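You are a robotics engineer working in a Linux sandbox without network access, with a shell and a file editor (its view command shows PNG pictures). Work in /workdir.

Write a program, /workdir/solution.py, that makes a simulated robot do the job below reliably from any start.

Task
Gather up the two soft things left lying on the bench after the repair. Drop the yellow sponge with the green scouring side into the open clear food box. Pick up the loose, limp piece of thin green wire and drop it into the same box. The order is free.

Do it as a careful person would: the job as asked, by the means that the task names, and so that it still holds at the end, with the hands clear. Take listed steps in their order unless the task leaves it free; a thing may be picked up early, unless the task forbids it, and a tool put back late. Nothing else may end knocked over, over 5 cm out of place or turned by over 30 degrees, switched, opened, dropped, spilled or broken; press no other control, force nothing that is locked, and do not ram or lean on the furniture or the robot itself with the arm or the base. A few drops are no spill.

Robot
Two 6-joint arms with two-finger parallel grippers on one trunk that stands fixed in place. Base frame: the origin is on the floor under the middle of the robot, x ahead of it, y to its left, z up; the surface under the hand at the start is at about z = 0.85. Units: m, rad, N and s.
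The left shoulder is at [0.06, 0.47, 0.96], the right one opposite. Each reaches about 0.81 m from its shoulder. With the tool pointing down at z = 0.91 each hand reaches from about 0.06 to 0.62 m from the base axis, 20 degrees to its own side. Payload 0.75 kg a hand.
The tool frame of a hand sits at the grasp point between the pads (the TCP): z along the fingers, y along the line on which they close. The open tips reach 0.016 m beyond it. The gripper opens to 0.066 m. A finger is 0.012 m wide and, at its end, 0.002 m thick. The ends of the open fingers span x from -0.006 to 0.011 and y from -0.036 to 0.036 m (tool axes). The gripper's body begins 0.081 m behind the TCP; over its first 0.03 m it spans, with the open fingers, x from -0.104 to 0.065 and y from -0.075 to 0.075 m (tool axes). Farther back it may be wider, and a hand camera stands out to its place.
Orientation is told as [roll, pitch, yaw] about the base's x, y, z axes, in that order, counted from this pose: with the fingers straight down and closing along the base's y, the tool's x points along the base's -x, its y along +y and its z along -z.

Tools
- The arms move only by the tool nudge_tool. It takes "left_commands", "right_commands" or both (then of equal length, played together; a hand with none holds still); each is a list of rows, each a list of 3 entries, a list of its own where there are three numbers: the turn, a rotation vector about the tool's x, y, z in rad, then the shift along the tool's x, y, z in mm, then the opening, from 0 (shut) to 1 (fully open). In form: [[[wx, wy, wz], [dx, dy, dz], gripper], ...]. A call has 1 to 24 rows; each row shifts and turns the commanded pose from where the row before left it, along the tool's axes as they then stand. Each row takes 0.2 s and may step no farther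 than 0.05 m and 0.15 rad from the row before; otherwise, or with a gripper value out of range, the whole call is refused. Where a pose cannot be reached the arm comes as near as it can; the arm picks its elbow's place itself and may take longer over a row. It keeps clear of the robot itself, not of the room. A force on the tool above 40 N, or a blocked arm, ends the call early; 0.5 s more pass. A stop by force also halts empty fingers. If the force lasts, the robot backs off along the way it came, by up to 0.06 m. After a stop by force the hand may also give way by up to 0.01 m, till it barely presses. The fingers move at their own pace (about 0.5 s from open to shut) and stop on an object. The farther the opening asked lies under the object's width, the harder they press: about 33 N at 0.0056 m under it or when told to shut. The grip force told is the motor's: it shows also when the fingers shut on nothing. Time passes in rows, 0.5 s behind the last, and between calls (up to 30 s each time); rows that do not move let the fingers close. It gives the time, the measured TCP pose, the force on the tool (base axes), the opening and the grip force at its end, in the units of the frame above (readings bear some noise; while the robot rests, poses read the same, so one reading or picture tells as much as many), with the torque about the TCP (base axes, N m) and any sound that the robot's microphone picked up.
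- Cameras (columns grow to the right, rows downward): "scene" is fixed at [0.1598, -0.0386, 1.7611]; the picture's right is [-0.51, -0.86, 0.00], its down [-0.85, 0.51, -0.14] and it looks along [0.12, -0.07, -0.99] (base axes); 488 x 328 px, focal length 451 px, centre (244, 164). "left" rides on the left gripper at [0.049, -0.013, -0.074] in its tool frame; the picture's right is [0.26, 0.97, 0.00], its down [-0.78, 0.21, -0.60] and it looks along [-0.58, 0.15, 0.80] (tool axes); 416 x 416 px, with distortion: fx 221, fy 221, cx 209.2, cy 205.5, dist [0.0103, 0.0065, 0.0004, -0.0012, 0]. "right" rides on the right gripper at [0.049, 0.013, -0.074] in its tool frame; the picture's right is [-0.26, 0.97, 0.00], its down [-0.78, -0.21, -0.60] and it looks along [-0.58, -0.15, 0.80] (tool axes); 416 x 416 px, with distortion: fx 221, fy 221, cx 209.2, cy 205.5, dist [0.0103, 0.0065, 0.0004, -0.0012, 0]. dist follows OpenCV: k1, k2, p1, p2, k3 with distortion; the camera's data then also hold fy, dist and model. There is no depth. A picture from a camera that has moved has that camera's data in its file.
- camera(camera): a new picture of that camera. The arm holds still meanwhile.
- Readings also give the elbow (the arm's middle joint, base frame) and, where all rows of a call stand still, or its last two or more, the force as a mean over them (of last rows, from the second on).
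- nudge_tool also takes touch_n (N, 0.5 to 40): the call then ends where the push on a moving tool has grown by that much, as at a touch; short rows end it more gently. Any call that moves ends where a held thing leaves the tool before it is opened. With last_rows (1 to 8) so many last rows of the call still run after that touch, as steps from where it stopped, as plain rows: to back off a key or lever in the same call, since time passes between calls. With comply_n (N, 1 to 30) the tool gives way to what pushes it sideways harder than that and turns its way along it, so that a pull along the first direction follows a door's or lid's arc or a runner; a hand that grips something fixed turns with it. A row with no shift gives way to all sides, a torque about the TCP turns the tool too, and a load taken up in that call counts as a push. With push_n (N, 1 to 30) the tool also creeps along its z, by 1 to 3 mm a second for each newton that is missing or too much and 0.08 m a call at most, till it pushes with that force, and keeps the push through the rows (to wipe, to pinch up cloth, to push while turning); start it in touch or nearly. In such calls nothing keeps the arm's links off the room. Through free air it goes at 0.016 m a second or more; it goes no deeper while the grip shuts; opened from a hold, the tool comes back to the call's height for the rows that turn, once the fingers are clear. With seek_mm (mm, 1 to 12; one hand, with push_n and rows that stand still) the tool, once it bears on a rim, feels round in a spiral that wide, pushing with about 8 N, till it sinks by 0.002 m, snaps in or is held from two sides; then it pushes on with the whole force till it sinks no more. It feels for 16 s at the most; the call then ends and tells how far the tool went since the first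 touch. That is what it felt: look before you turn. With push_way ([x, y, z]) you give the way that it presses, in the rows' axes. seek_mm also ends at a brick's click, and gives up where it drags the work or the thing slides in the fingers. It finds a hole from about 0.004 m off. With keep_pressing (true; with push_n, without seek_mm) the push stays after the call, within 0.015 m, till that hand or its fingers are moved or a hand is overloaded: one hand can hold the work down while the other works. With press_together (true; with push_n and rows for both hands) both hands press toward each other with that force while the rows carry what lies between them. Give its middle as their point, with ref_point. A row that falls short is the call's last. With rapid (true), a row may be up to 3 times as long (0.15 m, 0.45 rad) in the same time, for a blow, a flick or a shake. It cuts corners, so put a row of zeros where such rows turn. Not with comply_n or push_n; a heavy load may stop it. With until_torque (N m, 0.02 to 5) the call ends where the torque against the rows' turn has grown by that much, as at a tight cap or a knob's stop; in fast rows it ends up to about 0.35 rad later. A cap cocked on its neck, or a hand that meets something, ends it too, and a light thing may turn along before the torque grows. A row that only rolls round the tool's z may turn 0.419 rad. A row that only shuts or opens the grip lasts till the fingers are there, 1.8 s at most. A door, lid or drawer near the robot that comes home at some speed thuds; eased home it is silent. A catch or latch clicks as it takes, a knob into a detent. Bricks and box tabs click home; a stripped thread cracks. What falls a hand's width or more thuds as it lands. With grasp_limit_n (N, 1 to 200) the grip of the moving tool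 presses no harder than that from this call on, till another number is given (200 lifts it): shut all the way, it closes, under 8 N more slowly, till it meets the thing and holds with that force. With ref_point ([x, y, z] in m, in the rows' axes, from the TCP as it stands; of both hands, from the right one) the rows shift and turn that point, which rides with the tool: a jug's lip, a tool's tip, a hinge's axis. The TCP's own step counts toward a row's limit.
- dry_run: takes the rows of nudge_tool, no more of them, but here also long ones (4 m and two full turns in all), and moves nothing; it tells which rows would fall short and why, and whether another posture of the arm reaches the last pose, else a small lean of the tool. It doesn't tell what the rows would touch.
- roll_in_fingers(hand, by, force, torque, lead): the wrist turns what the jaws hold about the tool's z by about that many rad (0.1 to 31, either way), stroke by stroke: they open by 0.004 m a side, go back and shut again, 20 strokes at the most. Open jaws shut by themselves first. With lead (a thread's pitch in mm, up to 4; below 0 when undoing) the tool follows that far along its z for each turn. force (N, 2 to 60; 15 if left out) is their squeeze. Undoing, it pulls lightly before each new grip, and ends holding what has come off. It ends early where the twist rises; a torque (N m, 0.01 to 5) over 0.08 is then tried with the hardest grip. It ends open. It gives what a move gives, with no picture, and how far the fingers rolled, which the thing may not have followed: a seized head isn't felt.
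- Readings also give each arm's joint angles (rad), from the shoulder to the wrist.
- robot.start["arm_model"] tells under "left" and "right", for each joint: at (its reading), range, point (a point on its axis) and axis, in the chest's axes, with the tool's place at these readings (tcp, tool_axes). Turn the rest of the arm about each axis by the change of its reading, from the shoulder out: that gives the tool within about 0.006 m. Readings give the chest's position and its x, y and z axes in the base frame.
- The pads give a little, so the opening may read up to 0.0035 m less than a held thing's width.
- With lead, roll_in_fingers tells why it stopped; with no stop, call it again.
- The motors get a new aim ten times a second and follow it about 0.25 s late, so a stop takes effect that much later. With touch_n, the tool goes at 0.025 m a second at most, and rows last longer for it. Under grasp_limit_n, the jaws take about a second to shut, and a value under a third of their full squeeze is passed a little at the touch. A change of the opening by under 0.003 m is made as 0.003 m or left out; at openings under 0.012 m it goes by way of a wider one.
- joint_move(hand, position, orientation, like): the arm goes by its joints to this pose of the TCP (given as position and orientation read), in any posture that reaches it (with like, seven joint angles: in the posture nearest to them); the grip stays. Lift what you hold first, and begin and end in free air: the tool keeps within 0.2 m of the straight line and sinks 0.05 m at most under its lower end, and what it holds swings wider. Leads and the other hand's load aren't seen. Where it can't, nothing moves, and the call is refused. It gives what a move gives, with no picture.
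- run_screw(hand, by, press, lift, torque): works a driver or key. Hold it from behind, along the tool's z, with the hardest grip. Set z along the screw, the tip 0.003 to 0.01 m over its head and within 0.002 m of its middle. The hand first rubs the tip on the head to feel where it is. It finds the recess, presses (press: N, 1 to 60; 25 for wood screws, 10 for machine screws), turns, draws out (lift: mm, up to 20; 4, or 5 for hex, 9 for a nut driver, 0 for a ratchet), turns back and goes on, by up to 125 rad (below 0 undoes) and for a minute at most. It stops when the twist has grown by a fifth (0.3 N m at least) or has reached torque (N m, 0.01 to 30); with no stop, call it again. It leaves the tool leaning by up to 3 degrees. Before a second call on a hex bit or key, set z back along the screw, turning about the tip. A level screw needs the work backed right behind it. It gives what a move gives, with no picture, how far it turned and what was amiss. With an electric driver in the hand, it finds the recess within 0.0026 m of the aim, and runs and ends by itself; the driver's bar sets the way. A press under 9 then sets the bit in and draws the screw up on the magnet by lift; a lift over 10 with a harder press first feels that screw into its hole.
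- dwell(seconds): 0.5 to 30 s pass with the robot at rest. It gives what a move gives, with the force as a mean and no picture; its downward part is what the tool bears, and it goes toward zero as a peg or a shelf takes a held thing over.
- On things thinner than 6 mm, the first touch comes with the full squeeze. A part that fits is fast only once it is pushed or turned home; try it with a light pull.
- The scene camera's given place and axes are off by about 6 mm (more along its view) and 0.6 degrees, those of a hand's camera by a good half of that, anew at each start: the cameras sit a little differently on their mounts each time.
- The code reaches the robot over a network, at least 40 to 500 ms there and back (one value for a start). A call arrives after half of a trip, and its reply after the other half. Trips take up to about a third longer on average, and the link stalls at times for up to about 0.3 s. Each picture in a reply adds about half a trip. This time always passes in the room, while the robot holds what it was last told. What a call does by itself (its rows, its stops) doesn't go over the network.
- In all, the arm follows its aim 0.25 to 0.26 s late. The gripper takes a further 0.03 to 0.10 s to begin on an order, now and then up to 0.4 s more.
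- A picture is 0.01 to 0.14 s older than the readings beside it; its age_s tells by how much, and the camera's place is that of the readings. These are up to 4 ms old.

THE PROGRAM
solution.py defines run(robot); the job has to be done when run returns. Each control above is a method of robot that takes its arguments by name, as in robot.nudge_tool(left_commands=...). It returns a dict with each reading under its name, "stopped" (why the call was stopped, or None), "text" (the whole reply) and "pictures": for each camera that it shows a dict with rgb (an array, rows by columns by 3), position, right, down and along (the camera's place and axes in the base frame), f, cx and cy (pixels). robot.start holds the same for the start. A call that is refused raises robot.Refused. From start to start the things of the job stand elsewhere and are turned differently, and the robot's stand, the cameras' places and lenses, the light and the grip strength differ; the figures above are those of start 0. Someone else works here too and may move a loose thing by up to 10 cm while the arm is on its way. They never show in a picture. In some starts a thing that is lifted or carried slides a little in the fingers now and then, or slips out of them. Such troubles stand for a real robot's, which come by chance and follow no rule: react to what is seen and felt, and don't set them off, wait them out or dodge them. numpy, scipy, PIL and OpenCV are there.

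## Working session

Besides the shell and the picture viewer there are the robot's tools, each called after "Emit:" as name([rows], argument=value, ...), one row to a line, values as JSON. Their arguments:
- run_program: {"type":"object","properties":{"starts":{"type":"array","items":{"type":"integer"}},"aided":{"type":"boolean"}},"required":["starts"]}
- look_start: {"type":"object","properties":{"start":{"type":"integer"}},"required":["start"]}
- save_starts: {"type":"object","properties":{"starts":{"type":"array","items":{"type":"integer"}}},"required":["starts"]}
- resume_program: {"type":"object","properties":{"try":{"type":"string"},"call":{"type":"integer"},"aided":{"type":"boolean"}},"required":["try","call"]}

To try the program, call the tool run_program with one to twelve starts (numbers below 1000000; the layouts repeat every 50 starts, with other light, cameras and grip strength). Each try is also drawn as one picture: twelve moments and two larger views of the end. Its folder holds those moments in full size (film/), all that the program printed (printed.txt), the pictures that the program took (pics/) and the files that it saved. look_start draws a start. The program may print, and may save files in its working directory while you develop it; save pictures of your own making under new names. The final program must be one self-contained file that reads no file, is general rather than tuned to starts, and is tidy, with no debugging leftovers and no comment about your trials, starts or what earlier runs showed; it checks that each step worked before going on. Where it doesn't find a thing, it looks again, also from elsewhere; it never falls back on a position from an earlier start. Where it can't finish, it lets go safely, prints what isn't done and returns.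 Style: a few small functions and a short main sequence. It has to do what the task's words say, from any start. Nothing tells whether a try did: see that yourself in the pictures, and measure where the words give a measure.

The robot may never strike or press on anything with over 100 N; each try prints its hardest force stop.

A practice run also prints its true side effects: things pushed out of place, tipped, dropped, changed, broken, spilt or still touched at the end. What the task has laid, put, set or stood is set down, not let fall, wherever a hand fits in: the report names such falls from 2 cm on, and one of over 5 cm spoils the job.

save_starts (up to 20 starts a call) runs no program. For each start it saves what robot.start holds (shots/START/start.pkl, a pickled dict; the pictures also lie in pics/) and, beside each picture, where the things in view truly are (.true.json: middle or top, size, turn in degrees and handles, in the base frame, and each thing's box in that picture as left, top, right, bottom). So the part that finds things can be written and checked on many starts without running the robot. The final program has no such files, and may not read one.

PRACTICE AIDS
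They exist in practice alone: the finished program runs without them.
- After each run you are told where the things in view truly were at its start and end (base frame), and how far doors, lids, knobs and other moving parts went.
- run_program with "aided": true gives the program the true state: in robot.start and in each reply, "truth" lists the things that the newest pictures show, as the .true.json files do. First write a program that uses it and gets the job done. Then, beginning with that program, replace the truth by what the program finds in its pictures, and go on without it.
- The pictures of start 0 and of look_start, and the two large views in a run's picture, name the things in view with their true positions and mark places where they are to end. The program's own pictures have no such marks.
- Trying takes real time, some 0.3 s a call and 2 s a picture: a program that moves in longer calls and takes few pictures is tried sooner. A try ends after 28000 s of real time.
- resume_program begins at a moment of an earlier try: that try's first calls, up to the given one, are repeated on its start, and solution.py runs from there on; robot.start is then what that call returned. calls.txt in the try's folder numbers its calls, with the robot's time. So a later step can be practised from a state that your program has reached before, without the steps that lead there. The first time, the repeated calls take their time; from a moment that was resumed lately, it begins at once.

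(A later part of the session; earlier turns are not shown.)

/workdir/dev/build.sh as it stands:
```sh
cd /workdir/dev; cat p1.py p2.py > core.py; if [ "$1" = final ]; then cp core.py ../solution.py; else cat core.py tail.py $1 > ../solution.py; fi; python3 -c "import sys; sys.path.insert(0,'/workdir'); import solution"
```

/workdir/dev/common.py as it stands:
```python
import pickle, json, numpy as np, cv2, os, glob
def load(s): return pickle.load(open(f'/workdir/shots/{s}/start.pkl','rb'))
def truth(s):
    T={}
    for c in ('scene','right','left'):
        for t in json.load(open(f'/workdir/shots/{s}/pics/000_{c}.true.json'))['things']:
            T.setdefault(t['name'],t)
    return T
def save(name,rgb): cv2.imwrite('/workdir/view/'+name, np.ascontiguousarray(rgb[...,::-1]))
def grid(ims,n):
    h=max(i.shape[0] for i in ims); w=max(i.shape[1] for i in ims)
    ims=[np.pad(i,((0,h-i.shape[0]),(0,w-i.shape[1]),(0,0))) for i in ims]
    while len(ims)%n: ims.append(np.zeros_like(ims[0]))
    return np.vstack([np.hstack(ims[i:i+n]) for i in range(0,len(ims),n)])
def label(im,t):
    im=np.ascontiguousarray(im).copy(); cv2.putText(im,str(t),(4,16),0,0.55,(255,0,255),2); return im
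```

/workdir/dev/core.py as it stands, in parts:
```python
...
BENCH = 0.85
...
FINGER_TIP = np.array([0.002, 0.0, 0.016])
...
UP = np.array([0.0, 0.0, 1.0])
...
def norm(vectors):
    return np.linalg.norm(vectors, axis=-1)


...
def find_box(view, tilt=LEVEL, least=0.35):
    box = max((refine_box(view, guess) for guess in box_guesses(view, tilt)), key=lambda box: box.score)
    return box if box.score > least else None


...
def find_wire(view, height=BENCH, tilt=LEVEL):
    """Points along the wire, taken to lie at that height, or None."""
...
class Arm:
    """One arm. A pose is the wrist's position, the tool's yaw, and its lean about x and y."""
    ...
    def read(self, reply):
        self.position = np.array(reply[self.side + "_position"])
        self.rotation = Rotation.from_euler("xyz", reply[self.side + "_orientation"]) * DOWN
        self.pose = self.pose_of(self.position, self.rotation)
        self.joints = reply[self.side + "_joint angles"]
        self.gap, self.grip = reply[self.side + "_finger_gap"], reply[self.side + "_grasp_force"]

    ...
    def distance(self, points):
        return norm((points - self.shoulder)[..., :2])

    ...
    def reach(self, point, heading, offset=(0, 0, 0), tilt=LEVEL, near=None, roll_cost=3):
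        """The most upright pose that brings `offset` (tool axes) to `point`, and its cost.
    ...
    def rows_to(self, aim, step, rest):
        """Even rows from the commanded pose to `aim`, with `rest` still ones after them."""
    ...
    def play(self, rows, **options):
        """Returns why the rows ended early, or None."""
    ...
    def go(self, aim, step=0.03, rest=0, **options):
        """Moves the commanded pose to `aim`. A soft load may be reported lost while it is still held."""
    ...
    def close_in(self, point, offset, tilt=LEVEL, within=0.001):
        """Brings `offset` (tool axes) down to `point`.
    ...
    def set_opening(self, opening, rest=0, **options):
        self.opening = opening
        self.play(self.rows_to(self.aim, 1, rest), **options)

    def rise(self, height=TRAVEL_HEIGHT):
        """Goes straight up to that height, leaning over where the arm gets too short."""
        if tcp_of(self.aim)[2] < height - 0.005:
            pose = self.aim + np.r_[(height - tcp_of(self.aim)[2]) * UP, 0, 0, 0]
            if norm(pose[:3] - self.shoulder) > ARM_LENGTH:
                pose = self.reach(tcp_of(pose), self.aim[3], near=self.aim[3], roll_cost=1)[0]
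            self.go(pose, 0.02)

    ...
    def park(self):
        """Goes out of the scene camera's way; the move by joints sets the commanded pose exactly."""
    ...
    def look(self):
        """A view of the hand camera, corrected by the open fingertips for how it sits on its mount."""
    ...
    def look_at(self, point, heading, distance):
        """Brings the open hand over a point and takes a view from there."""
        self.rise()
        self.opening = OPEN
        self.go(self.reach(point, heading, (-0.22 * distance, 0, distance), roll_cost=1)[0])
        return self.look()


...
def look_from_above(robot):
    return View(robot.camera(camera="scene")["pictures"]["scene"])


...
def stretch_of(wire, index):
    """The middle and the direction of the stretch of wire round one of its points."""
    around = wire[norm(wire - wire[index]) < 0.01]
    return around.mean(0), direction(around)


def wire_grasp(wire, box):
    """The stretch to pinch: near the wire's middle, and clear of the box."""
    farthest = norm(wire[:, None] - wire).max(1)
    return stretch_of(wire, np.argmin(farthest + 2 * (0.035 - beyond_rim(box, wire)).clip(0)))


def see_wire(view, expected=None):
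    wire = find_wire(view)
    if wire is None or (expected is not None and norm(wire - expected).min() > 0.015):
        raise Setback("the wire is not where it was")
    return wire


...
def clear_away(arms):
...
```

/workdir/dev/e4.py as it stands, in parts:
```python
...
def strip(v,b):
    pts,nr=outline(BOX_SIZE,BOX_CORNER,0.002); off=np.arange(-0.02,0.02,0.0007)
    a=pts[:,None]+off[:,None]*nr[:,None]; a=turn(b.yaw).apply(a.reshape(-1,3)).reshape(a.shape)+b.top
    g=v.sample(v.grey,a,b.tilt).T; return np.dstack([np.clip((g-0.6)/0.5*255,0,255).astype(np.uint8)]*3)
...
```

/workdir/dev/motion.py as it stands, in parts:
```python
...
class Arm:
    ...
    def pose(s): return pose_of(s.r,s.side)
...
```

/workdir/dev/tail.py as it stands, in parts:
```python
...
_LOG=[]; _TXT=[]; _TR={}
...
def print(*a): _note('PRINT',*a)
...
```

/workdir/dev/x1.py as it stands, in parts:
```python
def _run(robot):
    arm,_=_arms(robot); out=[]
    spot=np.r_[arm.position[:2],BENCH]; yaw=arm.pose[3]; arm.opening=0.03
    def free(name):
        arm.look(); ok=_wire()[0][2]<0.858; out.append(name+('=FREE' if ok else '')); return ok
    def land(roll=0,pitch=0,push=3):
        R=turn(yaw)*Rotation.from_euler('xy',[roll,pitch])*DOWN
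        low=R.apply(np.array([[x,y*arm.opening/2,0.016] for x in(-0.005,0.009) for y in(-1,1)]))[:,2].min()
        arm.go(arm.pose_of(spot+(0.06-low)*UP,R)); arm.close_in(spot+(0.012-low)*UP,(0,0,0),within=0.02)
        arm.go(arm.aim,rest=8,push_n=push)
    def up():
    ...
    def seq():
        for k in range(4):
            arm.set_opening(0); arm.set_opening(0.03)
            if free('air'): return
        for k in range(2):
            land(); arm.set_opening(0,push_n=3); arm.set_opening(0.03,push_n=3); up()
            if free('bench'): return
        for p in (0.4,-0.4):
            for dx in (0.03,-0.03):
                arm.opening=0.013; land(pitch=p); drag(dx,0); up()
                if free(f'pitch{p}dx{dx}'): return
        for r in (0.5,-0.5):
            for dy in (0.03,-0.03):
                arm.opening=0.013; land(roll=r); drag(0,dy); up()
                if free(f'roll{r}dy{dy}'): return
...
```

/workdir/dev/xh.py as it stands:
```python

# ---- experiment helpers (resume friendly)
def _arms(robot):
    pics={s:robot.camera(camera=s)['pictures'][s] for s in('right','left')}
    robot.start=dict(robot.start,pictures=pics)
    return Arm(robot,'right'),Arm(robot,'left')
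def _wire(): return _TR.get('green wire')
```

Emit:
resume_program(try="018_start3", call=135, aided=true)

```text
start 3: the program ran to its end; ended at 150 s after 5 calls; force stops 0; side effects: none; picture: runs/021_start3/film.png
truly, at the start (base frame, m): sponge middle [0.478, -0.358, 0.866]; food box middle [0.436, -0.038, 0.88], turned 5.0 degrees; green wire middle [0.513, -0.168, 0.851]
truly, at the end (base frame, m): sponge middle [0.478, -0.358, 0.866]; food box middle [0.436, -0.038, 0.88], turned 5.0 degrees; green wire middle [0.526, -0.138, 0.853]; front left wheel middle [0.687, -0.102, 0.88], turned to -0.0 degrees (shut 0.0, open 360.0); suspension arm middle [0.714, -0.079, 0.874], turned to -0.0 degrees (shut 0.0, open 7.0); servo lead middle [0.735, -0.155, 0.888], turned to 0.0 degrees (shut 0.0, open 50.0); rally car chassis middle [0.803, -0.11, 0.911], turned -39.0 degrees; front right wheel middle [0.773, 0.002, 0.88], turned to 0.0 degrees (shut 0.0, open 360.0); rally car shell middle [0.752, -0.293, 0.89], turned -27.0 degrees; motor fan middle [0.828, -0.16, 0.895], turned to -0.0 degrees (shut 0.0, open 360.0); rear left wheel middle [0.826, -0.216, 0.88], turned to -0.0 degrees (shut 0.0, open 360.0); pickup wheel middle [0.839, 0.03, 0.878], turned to -0.0 degrees (shut 0.0, open 360.0); pickup wheel middle [0.743, 0.156, 0.878], turned to -0.0 degrees (shut 0.0, open 360.0); used cable tie middle [0.581, 0.613, 0.852], turned -70.0 degrees; pickup shell middle [0.851, 0.109, 0.906], turned -53.0 degrees; model pickup middle [0.836, 0.128, 0.892], turned -53.0 degrees
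truly, parts that move: front left wheel turns from 0 (shut) to 360 (open) degrees: -0 at the start, -0 to -0 on the way, -0 at the end; servo lead turns from 0 (shut) to 50 (open) degrees: -0 at the start, -0 to -0 on the way, 0 at the end; suspension arm turns from 0 (shut) to 7 (open) degrees: -0 at the start, -0 to -0 on the way, -0 at the end; steering knuckle turns from 0 (shut) to 16 (open) degrees: 0 at the start, 0 to 0 on the way, 0 at the end; motor fan turns from 0 (shut) to 360 (open) degrees: -0 at the start, -0 to -0 on the way, -0 at the end; front right wheel turns from 0 (shut) to 360 (open) degrees: 0 at the start, 0 to 0 on the way, 0 at the end; rear left wheel turns from 0 (shut) to 360 (open) degrees: -0 at the start, -0 to -0 on the way, -0 at the end; suspension arm turns from 0 (shut) to 7 (open) degrees: -0 at the start, -0 to -0 on the way, -0 at the end
air=FREE
```

Emit:
resume_program(try="018_start7", call=153, aided=true)

```text
start 7: the program ran to its end; ended at 190 s after 23 calls; force stops 0; side effects: none; picture: runs/022_start7/film.png
truly, at the start (base frame, m): sponge middle [0.471, -0.352, 0.866]; food box middle [0.443, -0.02, 0.88], turned 74.0 degrees; green wire middle [0.563, -0.218, 0.851]
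truly, at the end (base frame, m): sponge middle [0.471, -0.352, 0.866]; food box middle [0.443, -0.02, 0.88], turned 74.0 degrees; green wire middle [0.557, -0.228, 0.853]; front left wheel middle [0.737, -0.152, 0.88], turned to -0.0 degrees (shut 0.0, open 360.0); suspension arm middle [0.764, -0.128, 0.874], turned to -0.0 degrees (shut 0.0, open 7.0); gyro gain dial middle [0.814, -0.12, 0.922], turned to 110.0 degrees (shut 0.0, open 220.0); suspension arm middle [0.805, -0.079, 0.874], turned to -0.0 degrees (shut 0.0, open 7.0); rally car shell middle [0.802, -0.343, 0.89], turned -27.0 degrees; rally car chassis middle [0.853, -0.16, 0.911], turned -39.0 degrees; front right wheel middle [0.823, -0.048, 0.88], turned to 0.0 degrees (shut 0.0, open 360.0); rear left wheel middle [0.876, -0.266, 0.88], turned to -0.0 degrees (shut 0.0, open 360.0); battery pack middle [0.873, -0.135, 0.871], turned 141.0 degrees; suspension arm middle [0.902, -0.242, 0.872], turned to -0.0 degrees (shut 0.0, open 7.0); pickup wheel middle [0.889, -0.02, 0.878], turned to -0.0 degrees (shut 0.0, open 360.0); pickup wheel middle [0.793, 0.106, 0.878], turned to -0.0 degrees (shut 0.0, open 360.0); pickup shell middle [0.901, 0.059, 0.906], turned -53.0 degrees
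truly, parts that move: front left wheel turns from 0 (shut) to 360 (open) degrees: -0 at the start, -0 to -0 on the way, -0 at the end; servo lead turns from 0 (shut) to 50 (open) degrees: -0 at the start, -0 to -0 on the way, -0 at the end; suspension arm turns from 0 (shut) to 7 (open) degrees: -0 at the start, -0 to -0 on the way, -0 at the end; suspension arm turns from 0 (shut) to 7 (open) degrees: -0 at the start, -0 to -0 on the way, -0 at the end; motor fan turns from 0 (shut) to 360 (open) degrees: -0 at the start, -0 to -0 on the way, -0 at the end; rear left wheel turns from 0 (shut) to 360 (open) degrees: -0 at the start, -0 to -0 on the way, -0 at the end; steering knuckle turns from 0 (shut) to 16 (open) degrees: 0 at the start, 0 to 0 on the way, 0 at the end; front right wheel turns from 0 (shut) to 360 (open) degrees: 0 at the start, 0 to 0 on the way, 0 at the end
air air air air bench=FREE
```

```bash
cd /workdir/dev; python3 - <<'EOF'
s=open('x1.py').read()
s=s.replace("for k in range(4):\n            arm.set_opening(0); arm.set_opening(0.03)\n            if free('air'): return\n        for k in range(2):","arm.rise(); arm.go(arm.reach(spot+0.11*UP,yaw,FINGER_TIP)[0])\n        for k in range(4):")
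s=s.replace("spot=np.r_[arm.position[:2],BENCH]; yaw=arm.pose[3]","spot=np.r_[0.42,-0.42,BENCH]; yaw=0.2")
open('x1.py','w').write(s)
EOF
sh build.sh "xh.py x1.py"; python3 - <<'EOF'
import sys; sys.path.insert(0,'/workdir/dev')
from common import *
T=truth(4); print({k:T[k]['centre'] for k in ('sponge','food box','green wire')})
EOF
```

```text
{'sponge': [0.326, -0.251, 0.866], 'food box': [0.46, 0.059, 0.88], 'green wire': [0.513, -0.068, 0.851]}
```

Emit:
resume_program(try="016_start0", call=22, aided=true)

```text
start 0: the program ran to its end; ended at 198 s after 106 calls; force stops 0; side effects: green wire is still touched; picture: runs/023_start0/film.png
truly, at the start (base frame, m): sponge middle [0.412, -0.216, 0.866]; food box middle [0.344, -0.074, 0.88], turned -15.0 degrees; green wire middle [0.513, -0.168, 0.851]
truly, at the end (base frame, m): sponge middle [0.412, -0.216, 0.866]; food box middle [0.344, -0.074, 0.88], turned -15.0 degrees; green wire middle [0.424, -0.467, 0.952]; radio transmitter middle [0.646, -0.6, 0.893], turned -90.0 degrees; battery pack middle [0.702, -0.577, 0.874], turned -90.0 degrees; marker cone middle [0.605, -0.755, 0.871], turned -90.0 degrees; rally car shell middle [0.752, -0.293, 0.89], turned -27.0 degrees; cell checker middle [0.79, -0.58, 0.863], turned -90.0 degrees; marker cone middle [0.565, -0.825, 0.871], turned -67.0 degrees; front left wheel middle [0.687, -0.102, 0.88], turned to -0.0 degrees (shut 0.0, open 360.0)
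truly, parts that move: throttle slider slides from 0 (shut) to 40 (open) mm: -0 at the start, -0 to -0 on the way, -0 at the end; transmitter power switch slides from 0 (shut) to 12 (open) mm: 0 at the start, 0 to 0 on the way, 0 at the end; steering wheel turns from 0 (shut) to 90 (open) degrees: 45 at the start, 45 to 45 on the way, 45 at the end; front left wheel turns from 0 (shut) to 360 (open) degrees: -0 at the start, -0 to -0 on the way, -0 at the end
bench bench bench bench pitch0.4dx0.03 pitch0.4dx-0.03 pitch-0.4dx0.03 pitch-0.4dx-0.03 roll0.5dy0.03 roll0.5dy-0.03 roll-0.5dy0.03 roll-0.5dy-0.03
```

Emit:
resume_program(try="009_start4", call=35, aided=true)

```text
start 4: the program ran to its end; ended at 68 s after 22 calls; force stops 0; side effects: none; picture: runs/024_start4/film.png
truly, at the start (base frame, m): sponge middle [0.326, -0.251, 0.866]; food box middle [0.46, 0.059, 0.88], turned 150.0 degrees; green wire middle [0.513, -0.068, 0.851]
truly, at the end (base frame, m): sponge middle [0.326, -0.251, 0.866]; food box middle [0.451, 0.048, 0.88], turned 149.0 degrees; green wire middle [0.413, -0.422, 0.852]; throttle slider middle [0.587, -0.442, 0.892], slid to -0.0 (shut 0.0, open 0.04); steering wheel middle [0.607, -0.55, 0.894], turned to 45.0 degrees (shut 0.0, open 90.0); radio transmitter middle [0.646, -0.5, 0.893], turned -90.0 degrees; battery pack middle [0.702, -0.477, 0.874], turned -90.0 degrees; cell checker middle [0.79, -0.48, 0.863], turned -90.0 degrees; checker test key middle [0.816, -0.513, 0.871], slid to -0.0 (shut 0.0, open 0.002); rally car shell middle [0.752, -0.193, 0.89], turned -27.0 degrees; used cable tie middle [0.581, 0.713, 0.852], turned -70.0 degrees
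truly, parts that move: steering wheel turns from 0 (shut) to 90 (open) degrees: 45 at the start, 45 to 45 on the way, 45 at the end; front left wheel turns from 0 (shut) to 360 (open) degrees: -0 at the start, -0 to -0 on the way, -0 at the end; suspension arm turns from 0 (shut) to 7 (open) degrees: -0 at the start, -0 to -0 on the way, -0 at the end; servo lead turns from 0 (shut) to 50 (open) degrees: -0 at the start, -0 to -0 on the way, -0 at the end; servo lead turns from 0 (shut) to 50 (open) degrees: 0 at the start, 0 to 0 on the way, 0 at the end; steering knuckle turns from 0 (shut) to 16 (open) degrees: 0 at the start, 0 to 0 on the way, 0 at the end; front right wheel turns from 0 (shut) to 360 (open) degrees: 0 at the start, 0 to 0 on the way, 0 at the end; pickup wheel turns from 0 (shut) to 360 (open) degrees: -0 at the start, -0 to -0 on the way, -0 at the end
bench bench=FREE
```

```bash
cd /workdir/dev; cat > x2.py <<'EOF'
VARIANTS={'C':(0,200),'D':(0.0014,3),'F':(0,3)}
ORDER='CDF'*18
def _run(robot):
    arms=[Arm(robot,'right'),Arm(robot,'left')]; clear_away(arms)
    scene=look_from_above(robot); box,wire=find_box(scene),find_wire(scene); out=[]
    home=wire_grasp(wire,box); arm=min(arms,key=lambda a:a.distance(home[0]))
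    f=lambda:f"{arm.gap*1000:.1f}/{arm.grip:.1f}"
    def unload(): arm.aim=np.r_[arm.pose[:3]-0.008*UP,arm.aim[3:]]
    arm.look_at(*home,0.14); errs=0
    for k,v in enumerate(ORDER):
        cmd,limit=VARIANTS[v]; g=''
        try:
            wire=see_wire(arm.look()); point,heading=wire_grasp(wire,box); arm.opening=0.016
            arm.go(arm.reach(point+0.045*UP,heading,FINGER_TIP,near=arm.pose[3])[0])
            for c in (0.012,0.012):
                wire=see_wire(arm.look(),point); point,_=stretch_of(wire,np.argmin(norm(wire-point)))
                arm.close_in(point+c*UP,FINGER_TIP,within=0.002)
            arm.go(arm.aim,rest=8,push_n=3); i=len(_LOG)
            arm.set_opening(cmd,rest=5,push_n=3,grasp_limit_n=limit)
            g=f(); unload()
            arm.play(arm.rows_to(arm.aim+[0,0,0.03,0,0,0],0.02,0)); arm.aim=arm.pose; g+='>'+f()
            for _ in range(4):
                try: arm.rise(); break
                except Setback: g+='!'
            g+='>'+f(); arm.look(); held=_wire()[0][2]>0.9
            for _ in range(4):
                try: arm.go(arm.reach(home[0]+0.035*UP,home[1],FINGER_TIP,near=arm.pose[3])[0]); break
                except Setback: g+='!'
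            g+='>'+f()
            arm.set_opening(0.03,rest=2,grasp_limit_n=200); arm.rise(BENCH+0.11); stuck=0
            while _wire()[0][2]>0.875 and stuck<5:
                stuck+=1
                arm.go(arm.reach(home[0]+0.045*UP,home[1],FINGER_TIP,near=arm.pose[3])[0]); arm.close_in(home[0]+0.012*UP,FINGER_TIP,within=0.02)
                arm.go(arm.aim,rest=8,push_n=3); arm.set_opening(0,push_n=3); arm.set_opening(0.03,push_n=3); unload(); arm.rise(BENCH+0.11)
            out.append(f"{v} {i} {'' if held else 'MISS '}{f'STUCK{stuck} ' if stuck else ''}{g}")
            if stuck==5: break
        except Setback as e:
            out.append(f'{v} ERR {g} '+str(e)[:90]); arm.opening=0.03; arm.rise(BENCH+0.11); errs+=1
            if errs>5: break
    open('res.txt','w').write('\n'.join(out)+'\n'); _LOG[:]=_LOG[:400]
    arm.park(); look_from_above(robot)
EOF
sh build.sh "xh.py x2.py"; cat > stat.py <<'EOF'
import sys,glob,collections
R=collections.defaultdict(list)
for d in sorted(glob.glob(f'/workdir/runs/{sys.argv[1]}*')):
    for l in open(d+'/res.txt').read().strip().split('\n'): R[l[0]].append((d.split('start')[-1],l))
for v,L in R.items():
    print(v,len(L),{k:sum(k in l for _,l in L) for k in('MISS','STUCK','ERR','!',' 0.0/','>0.0/')})
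    for s,l in L:
        if any(k in l for k in('MISS','STUCK','ERR')): print('   ',s,l[:130])
EOF
mv stat.py stats_x.py
```

```text
(no output)
```

Emit:
run_program(starts=[0,3,6,7,10], aided=true)

```text
start 0: the program ran to its end; ended at 1223 s after 862 calls; force stops 0; side effects: none; picture: runs/025_start0/film.png
truly, at the start (base frame, m): sponge middle [0.412, -0.216, 0.866]; food box middle [0.344, -0.074, 0.88], turned -15.0 degrees; green wire middle [0.513, -0.168, 0.851]
truly, at the end (base frame, m): sponge middle [0.409, -0.218, 0.866]; food box middle [0.344, -0.074, 0.88], turned -15.0 degrees; green wire middle [0.504, -0.147, 0.853]; throttle slider middle [0.587, -0.542, 0.892], slid to -0.0 (shut 0.0, open 0.04); transmitter power switch middle [0.595, -0.588, 0.892], slid to 0.0 (shut 0.0, open 0.012); steering wheel middle [0.607, -0.65, 0.894], turned to 45.0 degrees (shut 0.0, open 90.0)
truly, parts that move: steering wheel turns from 0 (shut) to 90 (open) degrees: 45 at the start, 45 to 45 on the way, 45 at the end; front left wheel turns from 0 (shut) to 360 (open) degrees: -0 at the start, -0 to -0 on the way, -0 at the end; servo lead turns from 0 (shut) to 50 (open) degrees: -0 at the start, -0 to -0 on the way, -0 at the end; servo lead turns from 0 (shut) to 50 (open) degrees: 0 at the start, 0 to 0 on the way, 0 at the end; suspension arm turns from 0 (shut) to 7 (open) degrees: -0 at the start, -0 to -0 on the way, -0 at the end; steering knuckle turns from 0 (shut) to 16 (open) degrees: 0 at the start, 0 to 0 on the way, 0 at the end; front right wheel turns from 0 (shut) to 360 (open) degrees: 0 at the start, 0 to 0 on the way, 0 at the end; motor fan turns from 0 (shut) to 360 (open) degrees: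 -0 at the start, -0 to -0 on the way, -0 at the end

start 3: the program ran to its end; ended at 1108 s after 865 calls; force stops 1, the hardest at 56 N; side effects: none; picture: runs/025_start3/film.png
truly, at the start (base frame, m): sponge middle [0.478, -0.358, 0.866]; food box middle [0.436, -0.038, 0.88], turned 5.0 degrees; green wire middle [0.513, -0.168, 0.851]
truly, at the end (base frame, m): sponge middle [0.478, -0.358, 0.866]; food box middle [0.436, -0.038, 0.88], turned 5.0 degrees; green wire middle [0.518, -0.153, 0.852]; throttle slider middle [0.587, -0.542, 0.892], slid to -0.0 (shut 0.0, open 0.04); transmitter power switch middle [0.595, -0.588, 0.892], slid to 0.0 (shut 0.0, open 0.012); steering wheel middle [0.607, -0.65, 0.894], turned to 45.0 degrees (shut 0.0, open 90.0)
truly, parts that move: front left wheel turns from 0 (shut) to 360 (open) degrees: -0 at the start, -0 to -0 on the way, -0 at the end; servo lead turns from 0 (shut) to 50 (open) degrees: -0 at the start, -0 to -0 on the way, -0 at the end; suspension arm turns from 0 (shut) to 7 (open) degrees: -0 at the start, -0 to -0 on the way, -0 at the end; steering knuckle turns from 0 (shut) to 16 (open) degrees: 0 at the start, 0 to 0 on the way, 0 at the end; motor fan turns from 0 (shut) to 360 (open) degrees: -0 at the start, -0 to -0 on the way, -0 at the end; front right wheel turns from 0 (shut) to 360 (open) degrees: 0 at the start, 0 to 0 on the way, 0 at the end; rear left wheel turns from 0 (shut) to 360 (open) degrees: -0 at the start, -0 to -0 on the way, -0 at the end; suspension arm turns from 0 (shut) to 7 (open) degrees: -0 at the start, -0 to -0 on the way, -0 at the end

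start 6: the program ran to its end; ended at 1041 s after 814 calls; force stops 0; side effects: none; picture: runs/025_start6/film.png
truly, at the start (base frame, m): sponge middle [0.486, -0.276, 0.866]; food box middle [0.427, 0.036, 0.88], turned -153.0 degrees; green wire middle [0.563, -0.168, 0.851]
truly, at the end (base frame, m): sponge middle [0.486, -0.276, 0.866]; food box middle [0.427, 0.036, 0.88], turned -153.0 degrees; green wire middle [0.564, -0.153, 0.854]; throttle slider middle [0.637, -0.542, 0.892], slid to -0.0 (shut 0.0, open 0.04)
truly, parts that move: throttle slider slides from 0 (shut) to 40 (open) mm: -0 at the start, -0 to -0 on the way, -0 at the end; front left wheel turns from 0 (shut) to 360 (open) degrees: -0 at the start, -0 to -0 on the way, -0 at the end; servo lead turns from 0 (shut) to 50 (open) degrees: -0 at the start, -0 to -0 on the way, -0 at the end; suspension arm turns from 0 (shut) to 7 (open) degrees: -0 at the start, -0 to -0 on the way, -0 at the end; suspension arm turns from 0 (shut) to 7 (open) degrees: -0 at the start, -0 to -0 on the way, -0 at the end; motor fan turns from 0 (shut) to 360 (open) degrees: -0 at the start, -0 to -0 on the way, -0 at the end; steering knuckle turns from 0 (shut) to 16 (open) degrees: 0 at the start, 0 to 0 on the way, 0 at the end; rear left wheel turns from 0 (shut) to 360 (open) degrees: -0 at the start, -0 to -0 on the way, -0 at the end

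start 7: the program ran to its end; ended at 1059 s after 832 calls; force stops 0; side effects: none; picture: runs/025_start7/film.png
truly, at the start (base frame, m): sponge middle [0.471, -0.352, 0.866]; food box middle [0.443, -0.02, 0.88], turned 74.0 degrees; green wire middle [0.563, -0.218, 0.851]
truly, at the end (base frame, m): sponge middle [0.471, -0.352, 0.866]; food box middle [0.443, -0.02, 0.88], turned 74.0 degrees; green wire middle [0.574, -0.237, 0.855]
truly, parts that move: front left wheel turns from 0 (shut) to 360 (open) degrees: -0 at the start, -0 to -0 on the way, -0 at the end; servo lead turns from 0 (shut) to 50 (open) degrees: -0 at the start, -0 to -0 on the way, -0 at the end; suspension arm turns from 0 (shut) to 7 (open) degrees: -0 at the start, -0 to -0 on the way, -0 at the end; suspension arm turns from 0 (shut) to 7 (open) degrees: -0 at the start, -0 to -0 on the way, -0 at the end; motor fan turns from 0 (shut) to 360 (open) degrees: -0 at the start, -0 to -0 on the way, -0 at the end; rear left wheel turns from 0 (shut) to 360 (open) degrees: -0 at the start, -0 to -0 on the way, -0 at the end; steering knuckle turns from 0 (shut) to 16 (open) degrees: 0 at the start, 0 to 0 on the way, 0 at the end; front right wheel turns from 0 (shut) to 360 (open) degrees: 0 at the start, 0 to 0 on the way, 0 at the end

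start 10: the program ran to its end; ended at 1137 s after 865 calls; force stops 0; side effects: none; picture: runs/025_start10/film.png
truly, at the start (base frame, m): sponge middle [0.368, -0.311, 0.866]; food box middle [0.375, 0.056, 0.88], turned 32.0 degrees; green wire middle [0.513, -0.118, 0.851]
truly, at the end (base frame, m): sponge middle [0.368, -0.311, 0.866]; food box middle [0.375, 0.056, 0.88], turned 32.0 degrees; green wire middle [0.492, -0.14, 0.853]; throttle slider middle [0.587, -0.492, 0.892], slid to -0.0 (shut 0.0, open 0.04); transmitter power switch middle [0.595, -0.538, 0.892], slid to 0.0 (shut 0.0, open 0.012); steering wheel middle [0.607, -0.6, 0.894], turned to 45.0 degrees (shut 0.0, open 90.0)
truly, parts that move: throttle slider slides from 0 (shut) to 40 (open) mm: -0 at the start, -0 to -0 on the way, -0 at the end; steering wheel turns from 0 (shut) to 90 (open) degrees: 45 at the start, 45 to 45 on the way, 45 at the end; front left wheel turns from 0 (shut) to 360 (open) degrees: -0 at the start, -0 to -0 on the way, -0 at the end; servo lead turns from 0 (shut) to 50 (open) degrees: -0 at the start, -0 to -0 on the way, -0 at the end; suspension arm turns from 0 (shut) to 7 (open) degrees: -0 at the start, -0 to -0 on the way, -0 at the end; suspension arm turns from 0 (shut) to 7 (open) degrees: -0 at the start, -0 to -0 on the way, -0 at the end; rear left wheel turns from 0 (shut) to 360 (open) degrees: -0 at the start, -0 to -0 on the way, -0 at the end; motor fan turns from 0 (shut) to 360 (open) degrees: -0 at the start, -0 to -0 on the way, -0 at the end
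```

```bash
cd /workdir/dev; ls ../runs | tail -5; python3 stats_x.py 025
```

```text
025_start0
025_start10
025_start3
025_start6
025_start7
C 90 {'MISS': 1, 'STUCK': 2, 'ERR': 0, '!': 0, ' 0.0/': 89, '>0.0/': 89}
    10 C 149 STUCK1 0.0/27.3>0.0/25.6>0.0/26.6>0.0/26.6
    3 C 5 MISS 0.0/23.8>0.0/24.5>0.0/24.0>0.0/24.0
    7 C 17 STUCK1 0.0/28.0>0.0/27.9>0.0/26.9>0.0/28.4
D 90 {'MISS': 17, 'STUCK': 1, 'ERR': 0, '!': 1, ' 0.0/': 8, '>0.0/': 21}
    0 D 81 MISS 2.1/0.2>0.2/31.1>2.6/0.0>2.6/0.0
    0 D 93 MISS 9.5/1.6>2.0/0.0>2.0/0.0>2.0/0.1
    0 D 201 MISS 11.0/1.5>2.0/0.1>2.0/0.1>2.0/0.0
    10 D 33 MISS 10.3/2.1>1.9/0.0>1.9/0.0>1.9/0.0
    10 D 177 MISS 13.2/2.3>1.7/0.0>1.7/0.0>1.7/0.1
    3 D 21 MISS 5.7/2.1>2.1/0.1>2.1/0.0>2.1/0.0
    3 D 45 STUCK1 2.3/0.4>0.0/27.8>2.1/0.5>1.8/0.8
    3 D 57 MISS 10.8/2.6>2.1/0.0>2.1/0.0>2.1/0.1
    3 D 165 MISS 2.5/1.1>2.1/0.7>2.5/0.2>2.5/0.1
    3 D 177 MISS 10.8/1.7>2.1/0.0>2.1/0.1>2.1/0.1
    6 D 9 MISS 3.6/2.4>1.7/0.0>1.7/0.2>1.7/0.0
    6 D 57 MISS 16.6/1.9>0.0/0.0>0.0/0.0>0.0/0.0
    6 D 105 MISS 5.5/2.5>0.0/24.0>2.0/0.0>2.0/0.0
    6 D 141 MISS 13.1/2.1>2.0/0.0>2.0/0.0>2.0/0.1
    6 D 153 MISS 13.7/1.7>2.0/0.0>2.0/0.0>2.0/0.1
    7 D 9 MISS 6.2/2.7>2.0/0.0>2.0/0.1>2.0/0.0
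    7 D 21 MISS 2.2/0.2>1.1/15.9>2.2/0.1>2.2/0.1
    7 D 129 MISS 2.2/0.9>2.2/0.3>2.0/0.0>2.0/0.0
F 90 {'MISS': 6, 'STUCK': 2, 'ERR': 0, '!': 0, ' 0.0/': 49, '>0.0/': 61}
    0 F 73 STUCK1 0.0/29.6>0.0/29.6>0.0/29.4>0.0/28.5
    0 F 205 MISS 10.7/2.3>0.0/12.2>0.0/11.8>0.0/12.1
    10 F 25 MISS 10.1/2.7>0.0/20.6>0.0/20.3>0.0/20.5
    10 F 49 MISS 11.0/2.6>0.0/8.4>0.0/8.6>0.0/9.0
    10 F 61 MISS 13.0/2.2>0.7/0.1>0.7/0.0>0.7/0.1
    10 F 97 MISS 13.0/1.9>0.0/25.8>0.0/25.7>0.0/26.5
    3 F 97 STUCK1 3.0/3.2>0.0/28.0>0.0/27.8>0.0/27.7
    6 F 61 MISS 13.8/1.6>0.9/0.1>0.9/0.1>0.9/0.0
```

```bash
cd /workdir/dev; grep -n "limit\|blocked" ../runs/025_start3/notes.txt | cut -c1-400; sed -n 8,34p ../runs/025_start3/notes.txt | cut -c1-170;  grep -n "limit\|blocked" -B6 -A2 ../runs/018_start10/notes.txt | cut -c1-330
```

```text
24:16 t21.4 r set_opening [ 508.3 -157.4  866.3] [ 0  0 39] Fz -2.9 gap 0.0 23.8 stopped in row 5 (right hand): the force on the tool passed its limit at 56 N (the readings are from after the stop); the commanded pose is now the measured one ['stops so far: 1, the hardest at 56 N', 'stopped in row 5 (right hand): the force on the tool passed its limit at 56 N (the readings are from after the stop)
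5 PIC 0 scene look_from_above
     find_box top[440 -31 909] yaw4.2 tilt[0. 0.] h60 s1.00
     find_wire n90 mid[ 516 -161  850] span110
6 t11.9 r look_at [ 491.1 -178.3  982.6] [ 0  1 43] Fz -7.1 gap 0.066 0.0  
7 PIC 1 right look_at
8 PIC 2 right 
     find_wire n179 mid[ 511 -168  850] span113
9 t13.5 r  [ 510.5 -162.9  909.1] [ 0  0 39] Fz 6.6 gap 0.0161 0.0  
10 PIC 3 right 
     find_wire n169 mid[ 512 -169  850] span112
11 t14.8 r close_in [ 511.1 -160.4  885.7] [ 0  0 39] Fz 6.0 gap 0.0161 0.0  
12 t15.7 r close_in [ 510.  -161.   879.8] [ 0  0 39] Fz 5.4 gap 0.0161 0.1  
13 PIC 4 right 
     find_wire n176 mid[ 514 -169  850] span114
14 t16.6 r close_in [ 510.6 -161.3  876.2] [ 0  0 39] Fz 4.9 gap 0.0161 0.1  
15 t19.0 r  [ 511.9 -160.9  866.3] [ 0  0 39] Fz 3.4 gap 0.0163 0.6  
16 t21.4 r set_opening [ 508.3 -157.4  866.3] [ 0  0 39] Fz -2.9 gap 0.0 23.8 stopped in row 5 (right hand): the force on the tool passed its limit at 56 N (the readings 
      TRUE green wire (0.468, -0.199, 0.852) 0.853
17 t22.4 r  [ 505.3 -159.5  879. ] [ 0  2 39] Fz -8.3 gap 0.0 24.5  ['stops so far: 1, the hardest at 56 N']
      TRUE green wire (0.468, -0.2, 0.852) 0.853
18 t24.6 r rise [ 506.1 -157.1  994.2] [ 0 -5 39] Fz -8.8 gap 0.0 24.0  ['stops so far: 1, the hardest at 56 N']
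19 PIC 5 right 
20 t26.2 r  [ 518.2 -149.9  929.8] [ 0 -3 43] Fz 4.7 gap 0.0 24.0  ['stops so far: 1, the hardest at 56 N']
21 t28.1 r set_opening [ 518.3 -149.7  930.9] [ 0 -3 43] Fz -5.2 gap 0.0299 0.2  ['stops so far: 1, the hardest at 56 N']
22 t29.5 r rise [ 514.4 -151.1  958.4] [ 0 -4 43] Fz -8.3 gap 0.0299 0.1  ['stops so far: 1, the hardest at 56 N']
23 PIC 6 right 
     find_wire n89 mid[ 484 -178  850] span52
222-156 t165.5 r  [ 486.1 -141.2  866.6] [  0   0 124] Fz 10.2 gap 0.0149 2.4  
223-157 PIC 54 right 
224-158 t167.7 r set_opening [ 485.1 -142.2  866.2] [  0   0 124] Fz 9.3 gap 0.006 1.8  
225-159 t170.7 r set_opening [ 486.1 -142.   866.1] [ -1   0 124] Fz 13.3 gap 0.0026 2.8  
226-      TRUE green wire (0.484, -0.148, 0.852) 0.853
227-160 PIC 55 right 
228:161 t172.6 r rise [ 483.1 -144.7  898.9] [  1   0 125] Fz -0.9 gap 0.0022 0.6 stopped in row 6 (right hand): the force on the tool passed its limit at 40 N (the readings are from after the stop); the commanded pose is now the measured one ['stops so far: 1, the hardest at 40 N', 'stopped in row 6 (right hand): the force on t
229-      TRUE green wire (0.481, -0.152, 0.88) 0.884
230-162 t174.0 r rise [ 481.6 -146.1  941.8] [  3   1 124] Fz -6.5 gap 0.03 0.0  ['stops so far: 1, the hardest at 40 N']
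```

```bash
cd /workdir/dev; cat > /tmp/z.py <<'EOF'
import sys; sys.path.insert(0,'/workdir/dev')
from common import *
def L(r): return pickle.load(open(f'/workdir/runs/{r}/log.pkl','rb'))
def c(e,t,k=1.0):
    im=e['pic']['rgb'][20:300,70:370].astype(np.float32)/255
    return label(cv2.resize((255*im**0.7).astype(np.uint8),None,fx=k,fy=k,interpolation=cv2.INTER_CUBIC),t)
top=[];bot=[]
for s in (2,16,17):
    a=L(f'016_start{s}'); idx=[i for i,e in enumerate(a) if e['who'].startswith('pick_sponge')]
    groups=[]
    for i in idx:
        if groups and groups[-1][-1]==i-1: groups[-1].append(i)
        else: groups.append([i])
    print(s,groups)
    for g in groups[:2 if s!=17 else 1]:
        top.append(c(a[g[-2]],f'{s}:{g[-2]}')); bot.append(c(a[g[-1]],f'{s}:{g[-1]}'))
save('a.png',grid(top+bot,len(top)))
EOF
python3 /tmp/z.py; awk '/pick_sponge/{f=1} f{print; n++} n>24{exit}' ../runs/016_start2/notes.txt | cut -c1-150
```

```text
2 [[12, 13, 14, 15], [19, 20, 21, 22], [26, 27, 28, 29]]
16 [[23, 24, 25, 26], [29, 30, 31, 32], [35, 36, 37, 38], [41, 42, 43, 44], [47, 48, 49, 50], [54, 55, 56, 57], [61, 62, 63, 64], [68, 69, 70, 71], [75, 76, 77, 78], [82, 83, 84, 85]]
17 [[20, 21, 22, 23], [26, 27, 28, 29], [33, 34, 35, 36]]
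41 t55.7 r look_at<pick_sponge [ 371.2 -157.   992.7] [ 1  1 91] Fz 3.2 gap 0.0655 0.0  
42 PIC 11 right look_at<pick_sponge
     find_sponge top[ 362 -141  887] yaw91.1 tilt[ 1.3 -1.8] h32 s0.96
43 t57.1 r pick_sponge<fetch [ 362.6 -140.5  946.6] [ 2  1 91] Fz 6.6 gap 0.0655 0.1  
44 PIC 12 right pick_sponge<fetch
     find_sponge top[ 361 -141  885] yaw90.9 tilt[ 0.9 -1.9] h32 s0.96
45 t58.3 r close_in<pick_sponge [ 359.5 -138.2  926.6] [ 2  1 91] Fz 7.1 gap 0.0655 0.0  
46 t59.1 r close_in<pick_sponge [ 359.5 -137.3  921.6] [ 3  1 91] Fz 7.2 gap 0.0655 0.1  
47 t59.9 r close_in<pick_sponge [ 361.  -139.1  919.3] [ 2  2 91] Fz 6.5 gap 0.0655 0.1  
48 PIC 13 right pick_sponge<fetch
     find_sponge top[ 360 -141  885] yaw91.1 tilt[ 0.5 -1.6] h32 s0.94
49 t60.9 r close_in<pick_sponge [ 359.6 -139.9  911. ] [ 2  2 91] Fz 5.7 gap 0.0655 0.0  
50 t61.6 r close_in<pick_sponge [ 359.8 -139.5  905.5] [ 2  2 91] Fz 5.2 gap 0.0655 0.1  
51 t62.4 r close_in<pick_sponge [ 359.8 -139.4  903.8] [ 2  2 91] Fz 1.7 gap 0.0655 0.1  
52 PIC 14 right pick_sponge<fetch
     find_sponge top[ 360 -141  885] yaw91.3 tilt[ 0.9 -1.5] h32 s0.93
53 t63.6 r close_in<pick_sponge [ 360.4 -136.9  894. ] [ 2  1 91] Fz 6.7 gap 0.0655 0.2  
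      TRUE sponge (0.357, -0.137, 0.866) 0.883
54 t64.4 r close_in<pick_sponge [ 358.8 -138.3  887.4] [ 2  1 91] Fz 7.2 gap 0.0655 0.6  
      TRUE sponge (0.355, -0.137, 0.868) 0.887
55 t65.2 r close_in<pick_sponge [ 359.8 -137.4  884.9] [ 2  1 91] Fz 8.5 gap 0.0655 0.5  
      TRUE sponge (0.356, -0.137, 0.868) 0.887
56 PIC 15 right pick_sponge<fetch
     find_sponge top[ 356 -140  887] yaw90.4 tilt[2.6 5.7] h32 s0.87
57 t66.4 r set_opening<pick_sponge [ 360.7 -138.3  884.5] [ 2  1 91] Fz 5.7 gap 0.0454 3.9  
```

View /workdir/view/a.png

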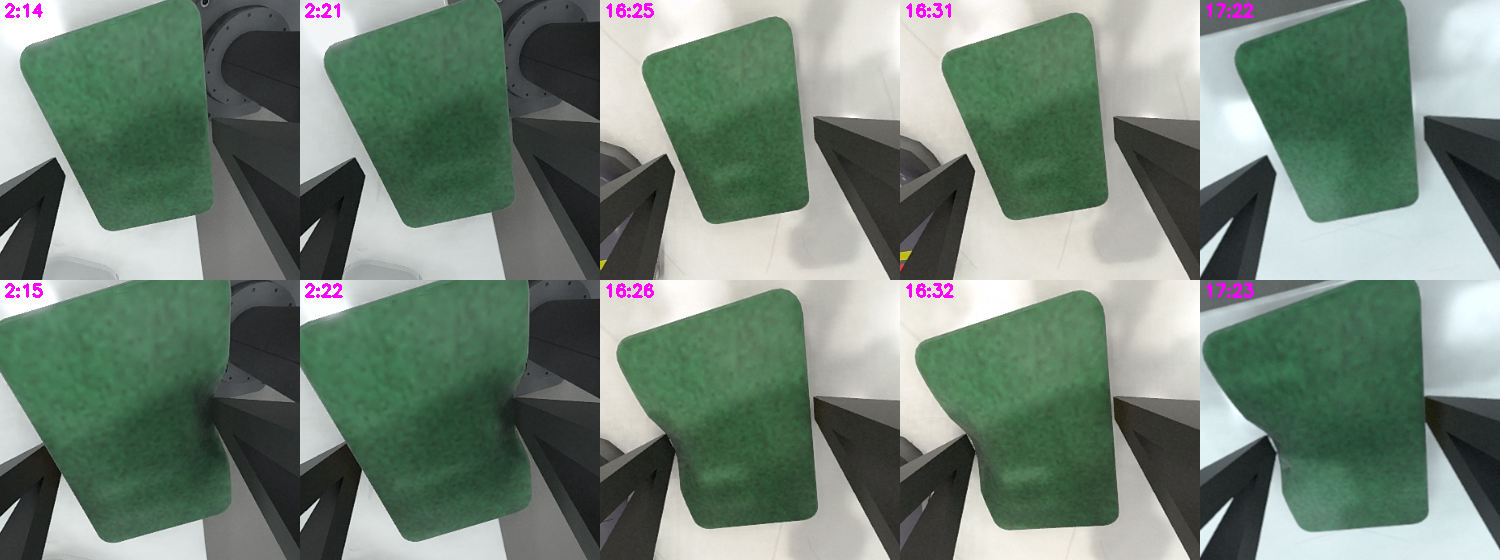

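```bash
cd /workdir/dev; grep -v "close_in<pick\|park<" ../runs/016_start25/notes.txt | tail -32 | cut -c1-140; grep -n "PIC.*drop_in\|PIC.*inspect" ../runs/016_start25/notes.txt | tail -4;  grep  "PIC.*inspect\|PIC.*drop_in\|find_box\|_is_in\|PRINT" ../runs/016_start9/notes.txt | sed -n '14,62p' | cut -c1-100
```

```text
159 t232.4 l close_in<drop_in [514.6  19.4 974.6] [-12 -33   6] Fz 6.1 gap 0.0425 4.1  
      TRUE sponge (0.528, 0.023, 0.954) 0.994
160 t233.7 l close_in<drop_in [514.6  20.5 948.6] [-13 -33   6] Fz 6.4 gap 0.0425 4.1  
      TRUE sponge (0.528, 0.024, 0.928) 0.968
      TRUE food box (0.513, 0.016, 0.88) 180.0 0
      TRUE green wire (0.526, 0.003, 0.855) 0.855
161 t235.1 l close_in<drop_in [514.3  20.8 936.2] [-13 -33   6] Fz 5.2 gap 0.0425 4.7  
      TRUE sponge (0.528, 0.025, 0.916) 0.956
      TRUE food box (0.513, 0.018, 0.88) 179.0 0
      TRUE green wire (0.526, 0.004, 0.855) 0.855
162 t236.0 l close_in<drop_in [514.9  20.4 931. ] [-13 -33   6] Fz 5.6 gap 0.0425 4.5  
      TRUE sponge (0.528, 0.024, 0.911) 0.951
      TRUE green wire (0.525, 0.004, 0.855) 0.855
163 PIC 37 left drop_in<deliver
      TRUE sponge (0.528, 0.024, 0.911) 0.95
164 t238.1 l set_opening<drop_in [515.3  20.6 931.1] [-13 -34   6] Fz 5.2 gap 0.066 0.1  
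      TRUE sponge (0.526, 0.025, 0.886) 0.917
      TRUE food box (0.513, 0.024, 0.882) 179.0 3
      TRUE green wire (0.517, 0.01, 0.857) 0.858
165 PIC 38 left drop_in<deliver
166 t239.9 l rise<drop_in [514.3  19.3 971.4] [-12 -33   5] Fz -6.4 gap 0.066 0.0  
      TRUE sponge (0.525, 0.028, 0.883) 0.912
      TRUE food box (0.513, 0.027, 0.88) 179.0 0
      TRUE green wire (0.517, 0.017, 0.855) 0.855
167 t241.6 l look_at<inspect [456.   40.8 979.6] [-10 -11   1] Fz -8.5 gap 0.066 0.1  
168 PIC 39 left look_at<inspect
     find_box top[511  21 901] yaw6.3 tilt[-3.   4.5] h60 s0.74
     sponge_is_in True
171 PIC 40 scene look_from_above
     find_box top[506  29 909] yaw-0.6 tilt[ 0. -0.] h60 s0.93
     find_wire None
     find_sponge top[518  34 884] yaw179.9 tilt[-0.  0.] h32 s0.89
231:137 PIC 30 left look_at<inspect
279:163 PIC 37 left drop_in<deliver
285:165 PIC 38 left drop_in<deliver
291:168 PIC 39 left look_at<inspect
     find_box None
92 PIC 21 left look_at<inspect
     find_box None
94 PIC 22 left look_at<inspect
     find_box None
PRINT Starting over: the box is not where it was
     find_box top[370 135 911] yaw99.1 tilt[-0. -0.] h60 s0.70
99 PIC 24 left look_at<inspect
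     find_box None
101 PIC 25 left look_at<inspect
     find_box None
103 PIC 26 left look_at<inspect
     find_box None
PRINT Starting over: the box is not where it was
     find_box top[370 135 911] yaw99.2 tilt[-0. -0.] h60 s0.70
108 PIC 28 left look_at<inspect
     find_box None
110 PIC 29 left look_at<inspect
     find_box None
112 PIC 30 left look_at<inspect
     find_box None
PRINT Starting over: the box is not where it was
     find_box top[370 135 911] yaw99.3 tilt[-0. -0.] h60 s0.71
117 PIC 32 left look_at<inspect
     find_box None
119 PIC 33 left look_at<inspect
     find_box None
121 PIC 34 left look_at<inspect
     find_box None
PRINT Starting over: the box is not where it was
     find_box top[370 135 911] yaw99.2 tilt[-0. -0.] h60 s0.68
126 PIC 36 left look_at<inspect
     find_box None
128 PIC 37 left look_at<inspect
     find_box None
130 PIC 38 left look_at<inspect
     find_box top[381 112 909] yaw100.3 tilt[ 2.  -0.1] h60 s0.75
     sponge_is_in False
157 PIC 45 left drop_in<deliver
159 PIC 46 left drop_in<deliver
162 PIC 47 left look_at<inspect
     find_box top[381 113 910] yaw99.8 tilt[1.9 0.1] h60 s0.85
     sponge_is_in True
     find_box top[ 682 -482  911] yaw1.0 tilt[ 0. -0.] h60 s0.38
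PRINT Starting over: stopped in row 1 (left hand): the force on the tool passed its limit at 40 N (t
     find_box top[ 682 -482  910] yaw0.9 tilt[ 0. -0.] h60 s0.37
PRINT Starting over: the sponge is not to be seen
     find_box top[ 682 -482  910] yaw0.6 tilt[ 0. -0.] h60 s0.37
PRINT Starting over: the sponge is not to be seen
```

```bash
cd /workdir/dev; cat > /tmp/z.py <<'EOF'
import sys; sys.path.insert(0,'/workdir/dev')
from common import *
def L(r): return pickle.load(open(f'/workdir/runs/{r}/log.pkl','rb'))
a=L('016_start25'); b=L('016_start9')
def c(e,t,k=0.85): im=e['pic']['rgb']; k=k*416/im.shape[1]; return label(cv2.resize(im,None,fx=k,fy=k,interpolation=cv2.INTER_AREA),t)
save('a.png',grid([c(a[i],f'25:{i}') for i in(37,38,39,40)]+[c(b[i],f'9:{i}') for i in (23,24,38,48)],4))
EOF
python3 /tmp/z.py; grep -A12 "PIC 48" ../runs/016_start9/notes.txt | cut -c1-140
```

```text
165 PIC 48 scene look_from_above
     find_box top[ 682 -482  911] yaw1.0 tilt[ 0. -0.] h60 s0.38
     find_wire None
     find_sponge top[365 137 880] yaw98.2 tilt[0. 0.] h32 s0.83
     find_sponge top[365 137 880] yaw98.2 tilt[0. 0.] h32 s0.83
166 t226.6 l look_at<pick_sponge [ 360.7  169.7 1003.8] [ -1   1 -81] Fz -5.8 gap 0.066 0.0  
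167 PIC 49 left look_at<pick_sponge
     find_sponge top[386 109 893] yaw101.9 tilt[-0.6 -2.5] h32 s0.90
168 t228.5 l pick_sponge<fetch [386.  109.5 947.8] [ -3   2 -78] Fz -4.0 gap 0.066 0.0  
169 PIC 50 left pick_sponge<fetch
     find_sponge top[383 113 890] yaw101.3 tilt[ 0.8 -2.8] h32 s0.93
170 t229.9 l close_in<pick_sponge [384.1 109.3 935.3] [ -3   2 -78] Fz 5.8 gap 0.066 0.1  
171 t230.8 l close_in<pick_sponge [383.1 110.3 926.5] [ -3   3 -78] Fz 6.3 gap 0.066 0.1  
```

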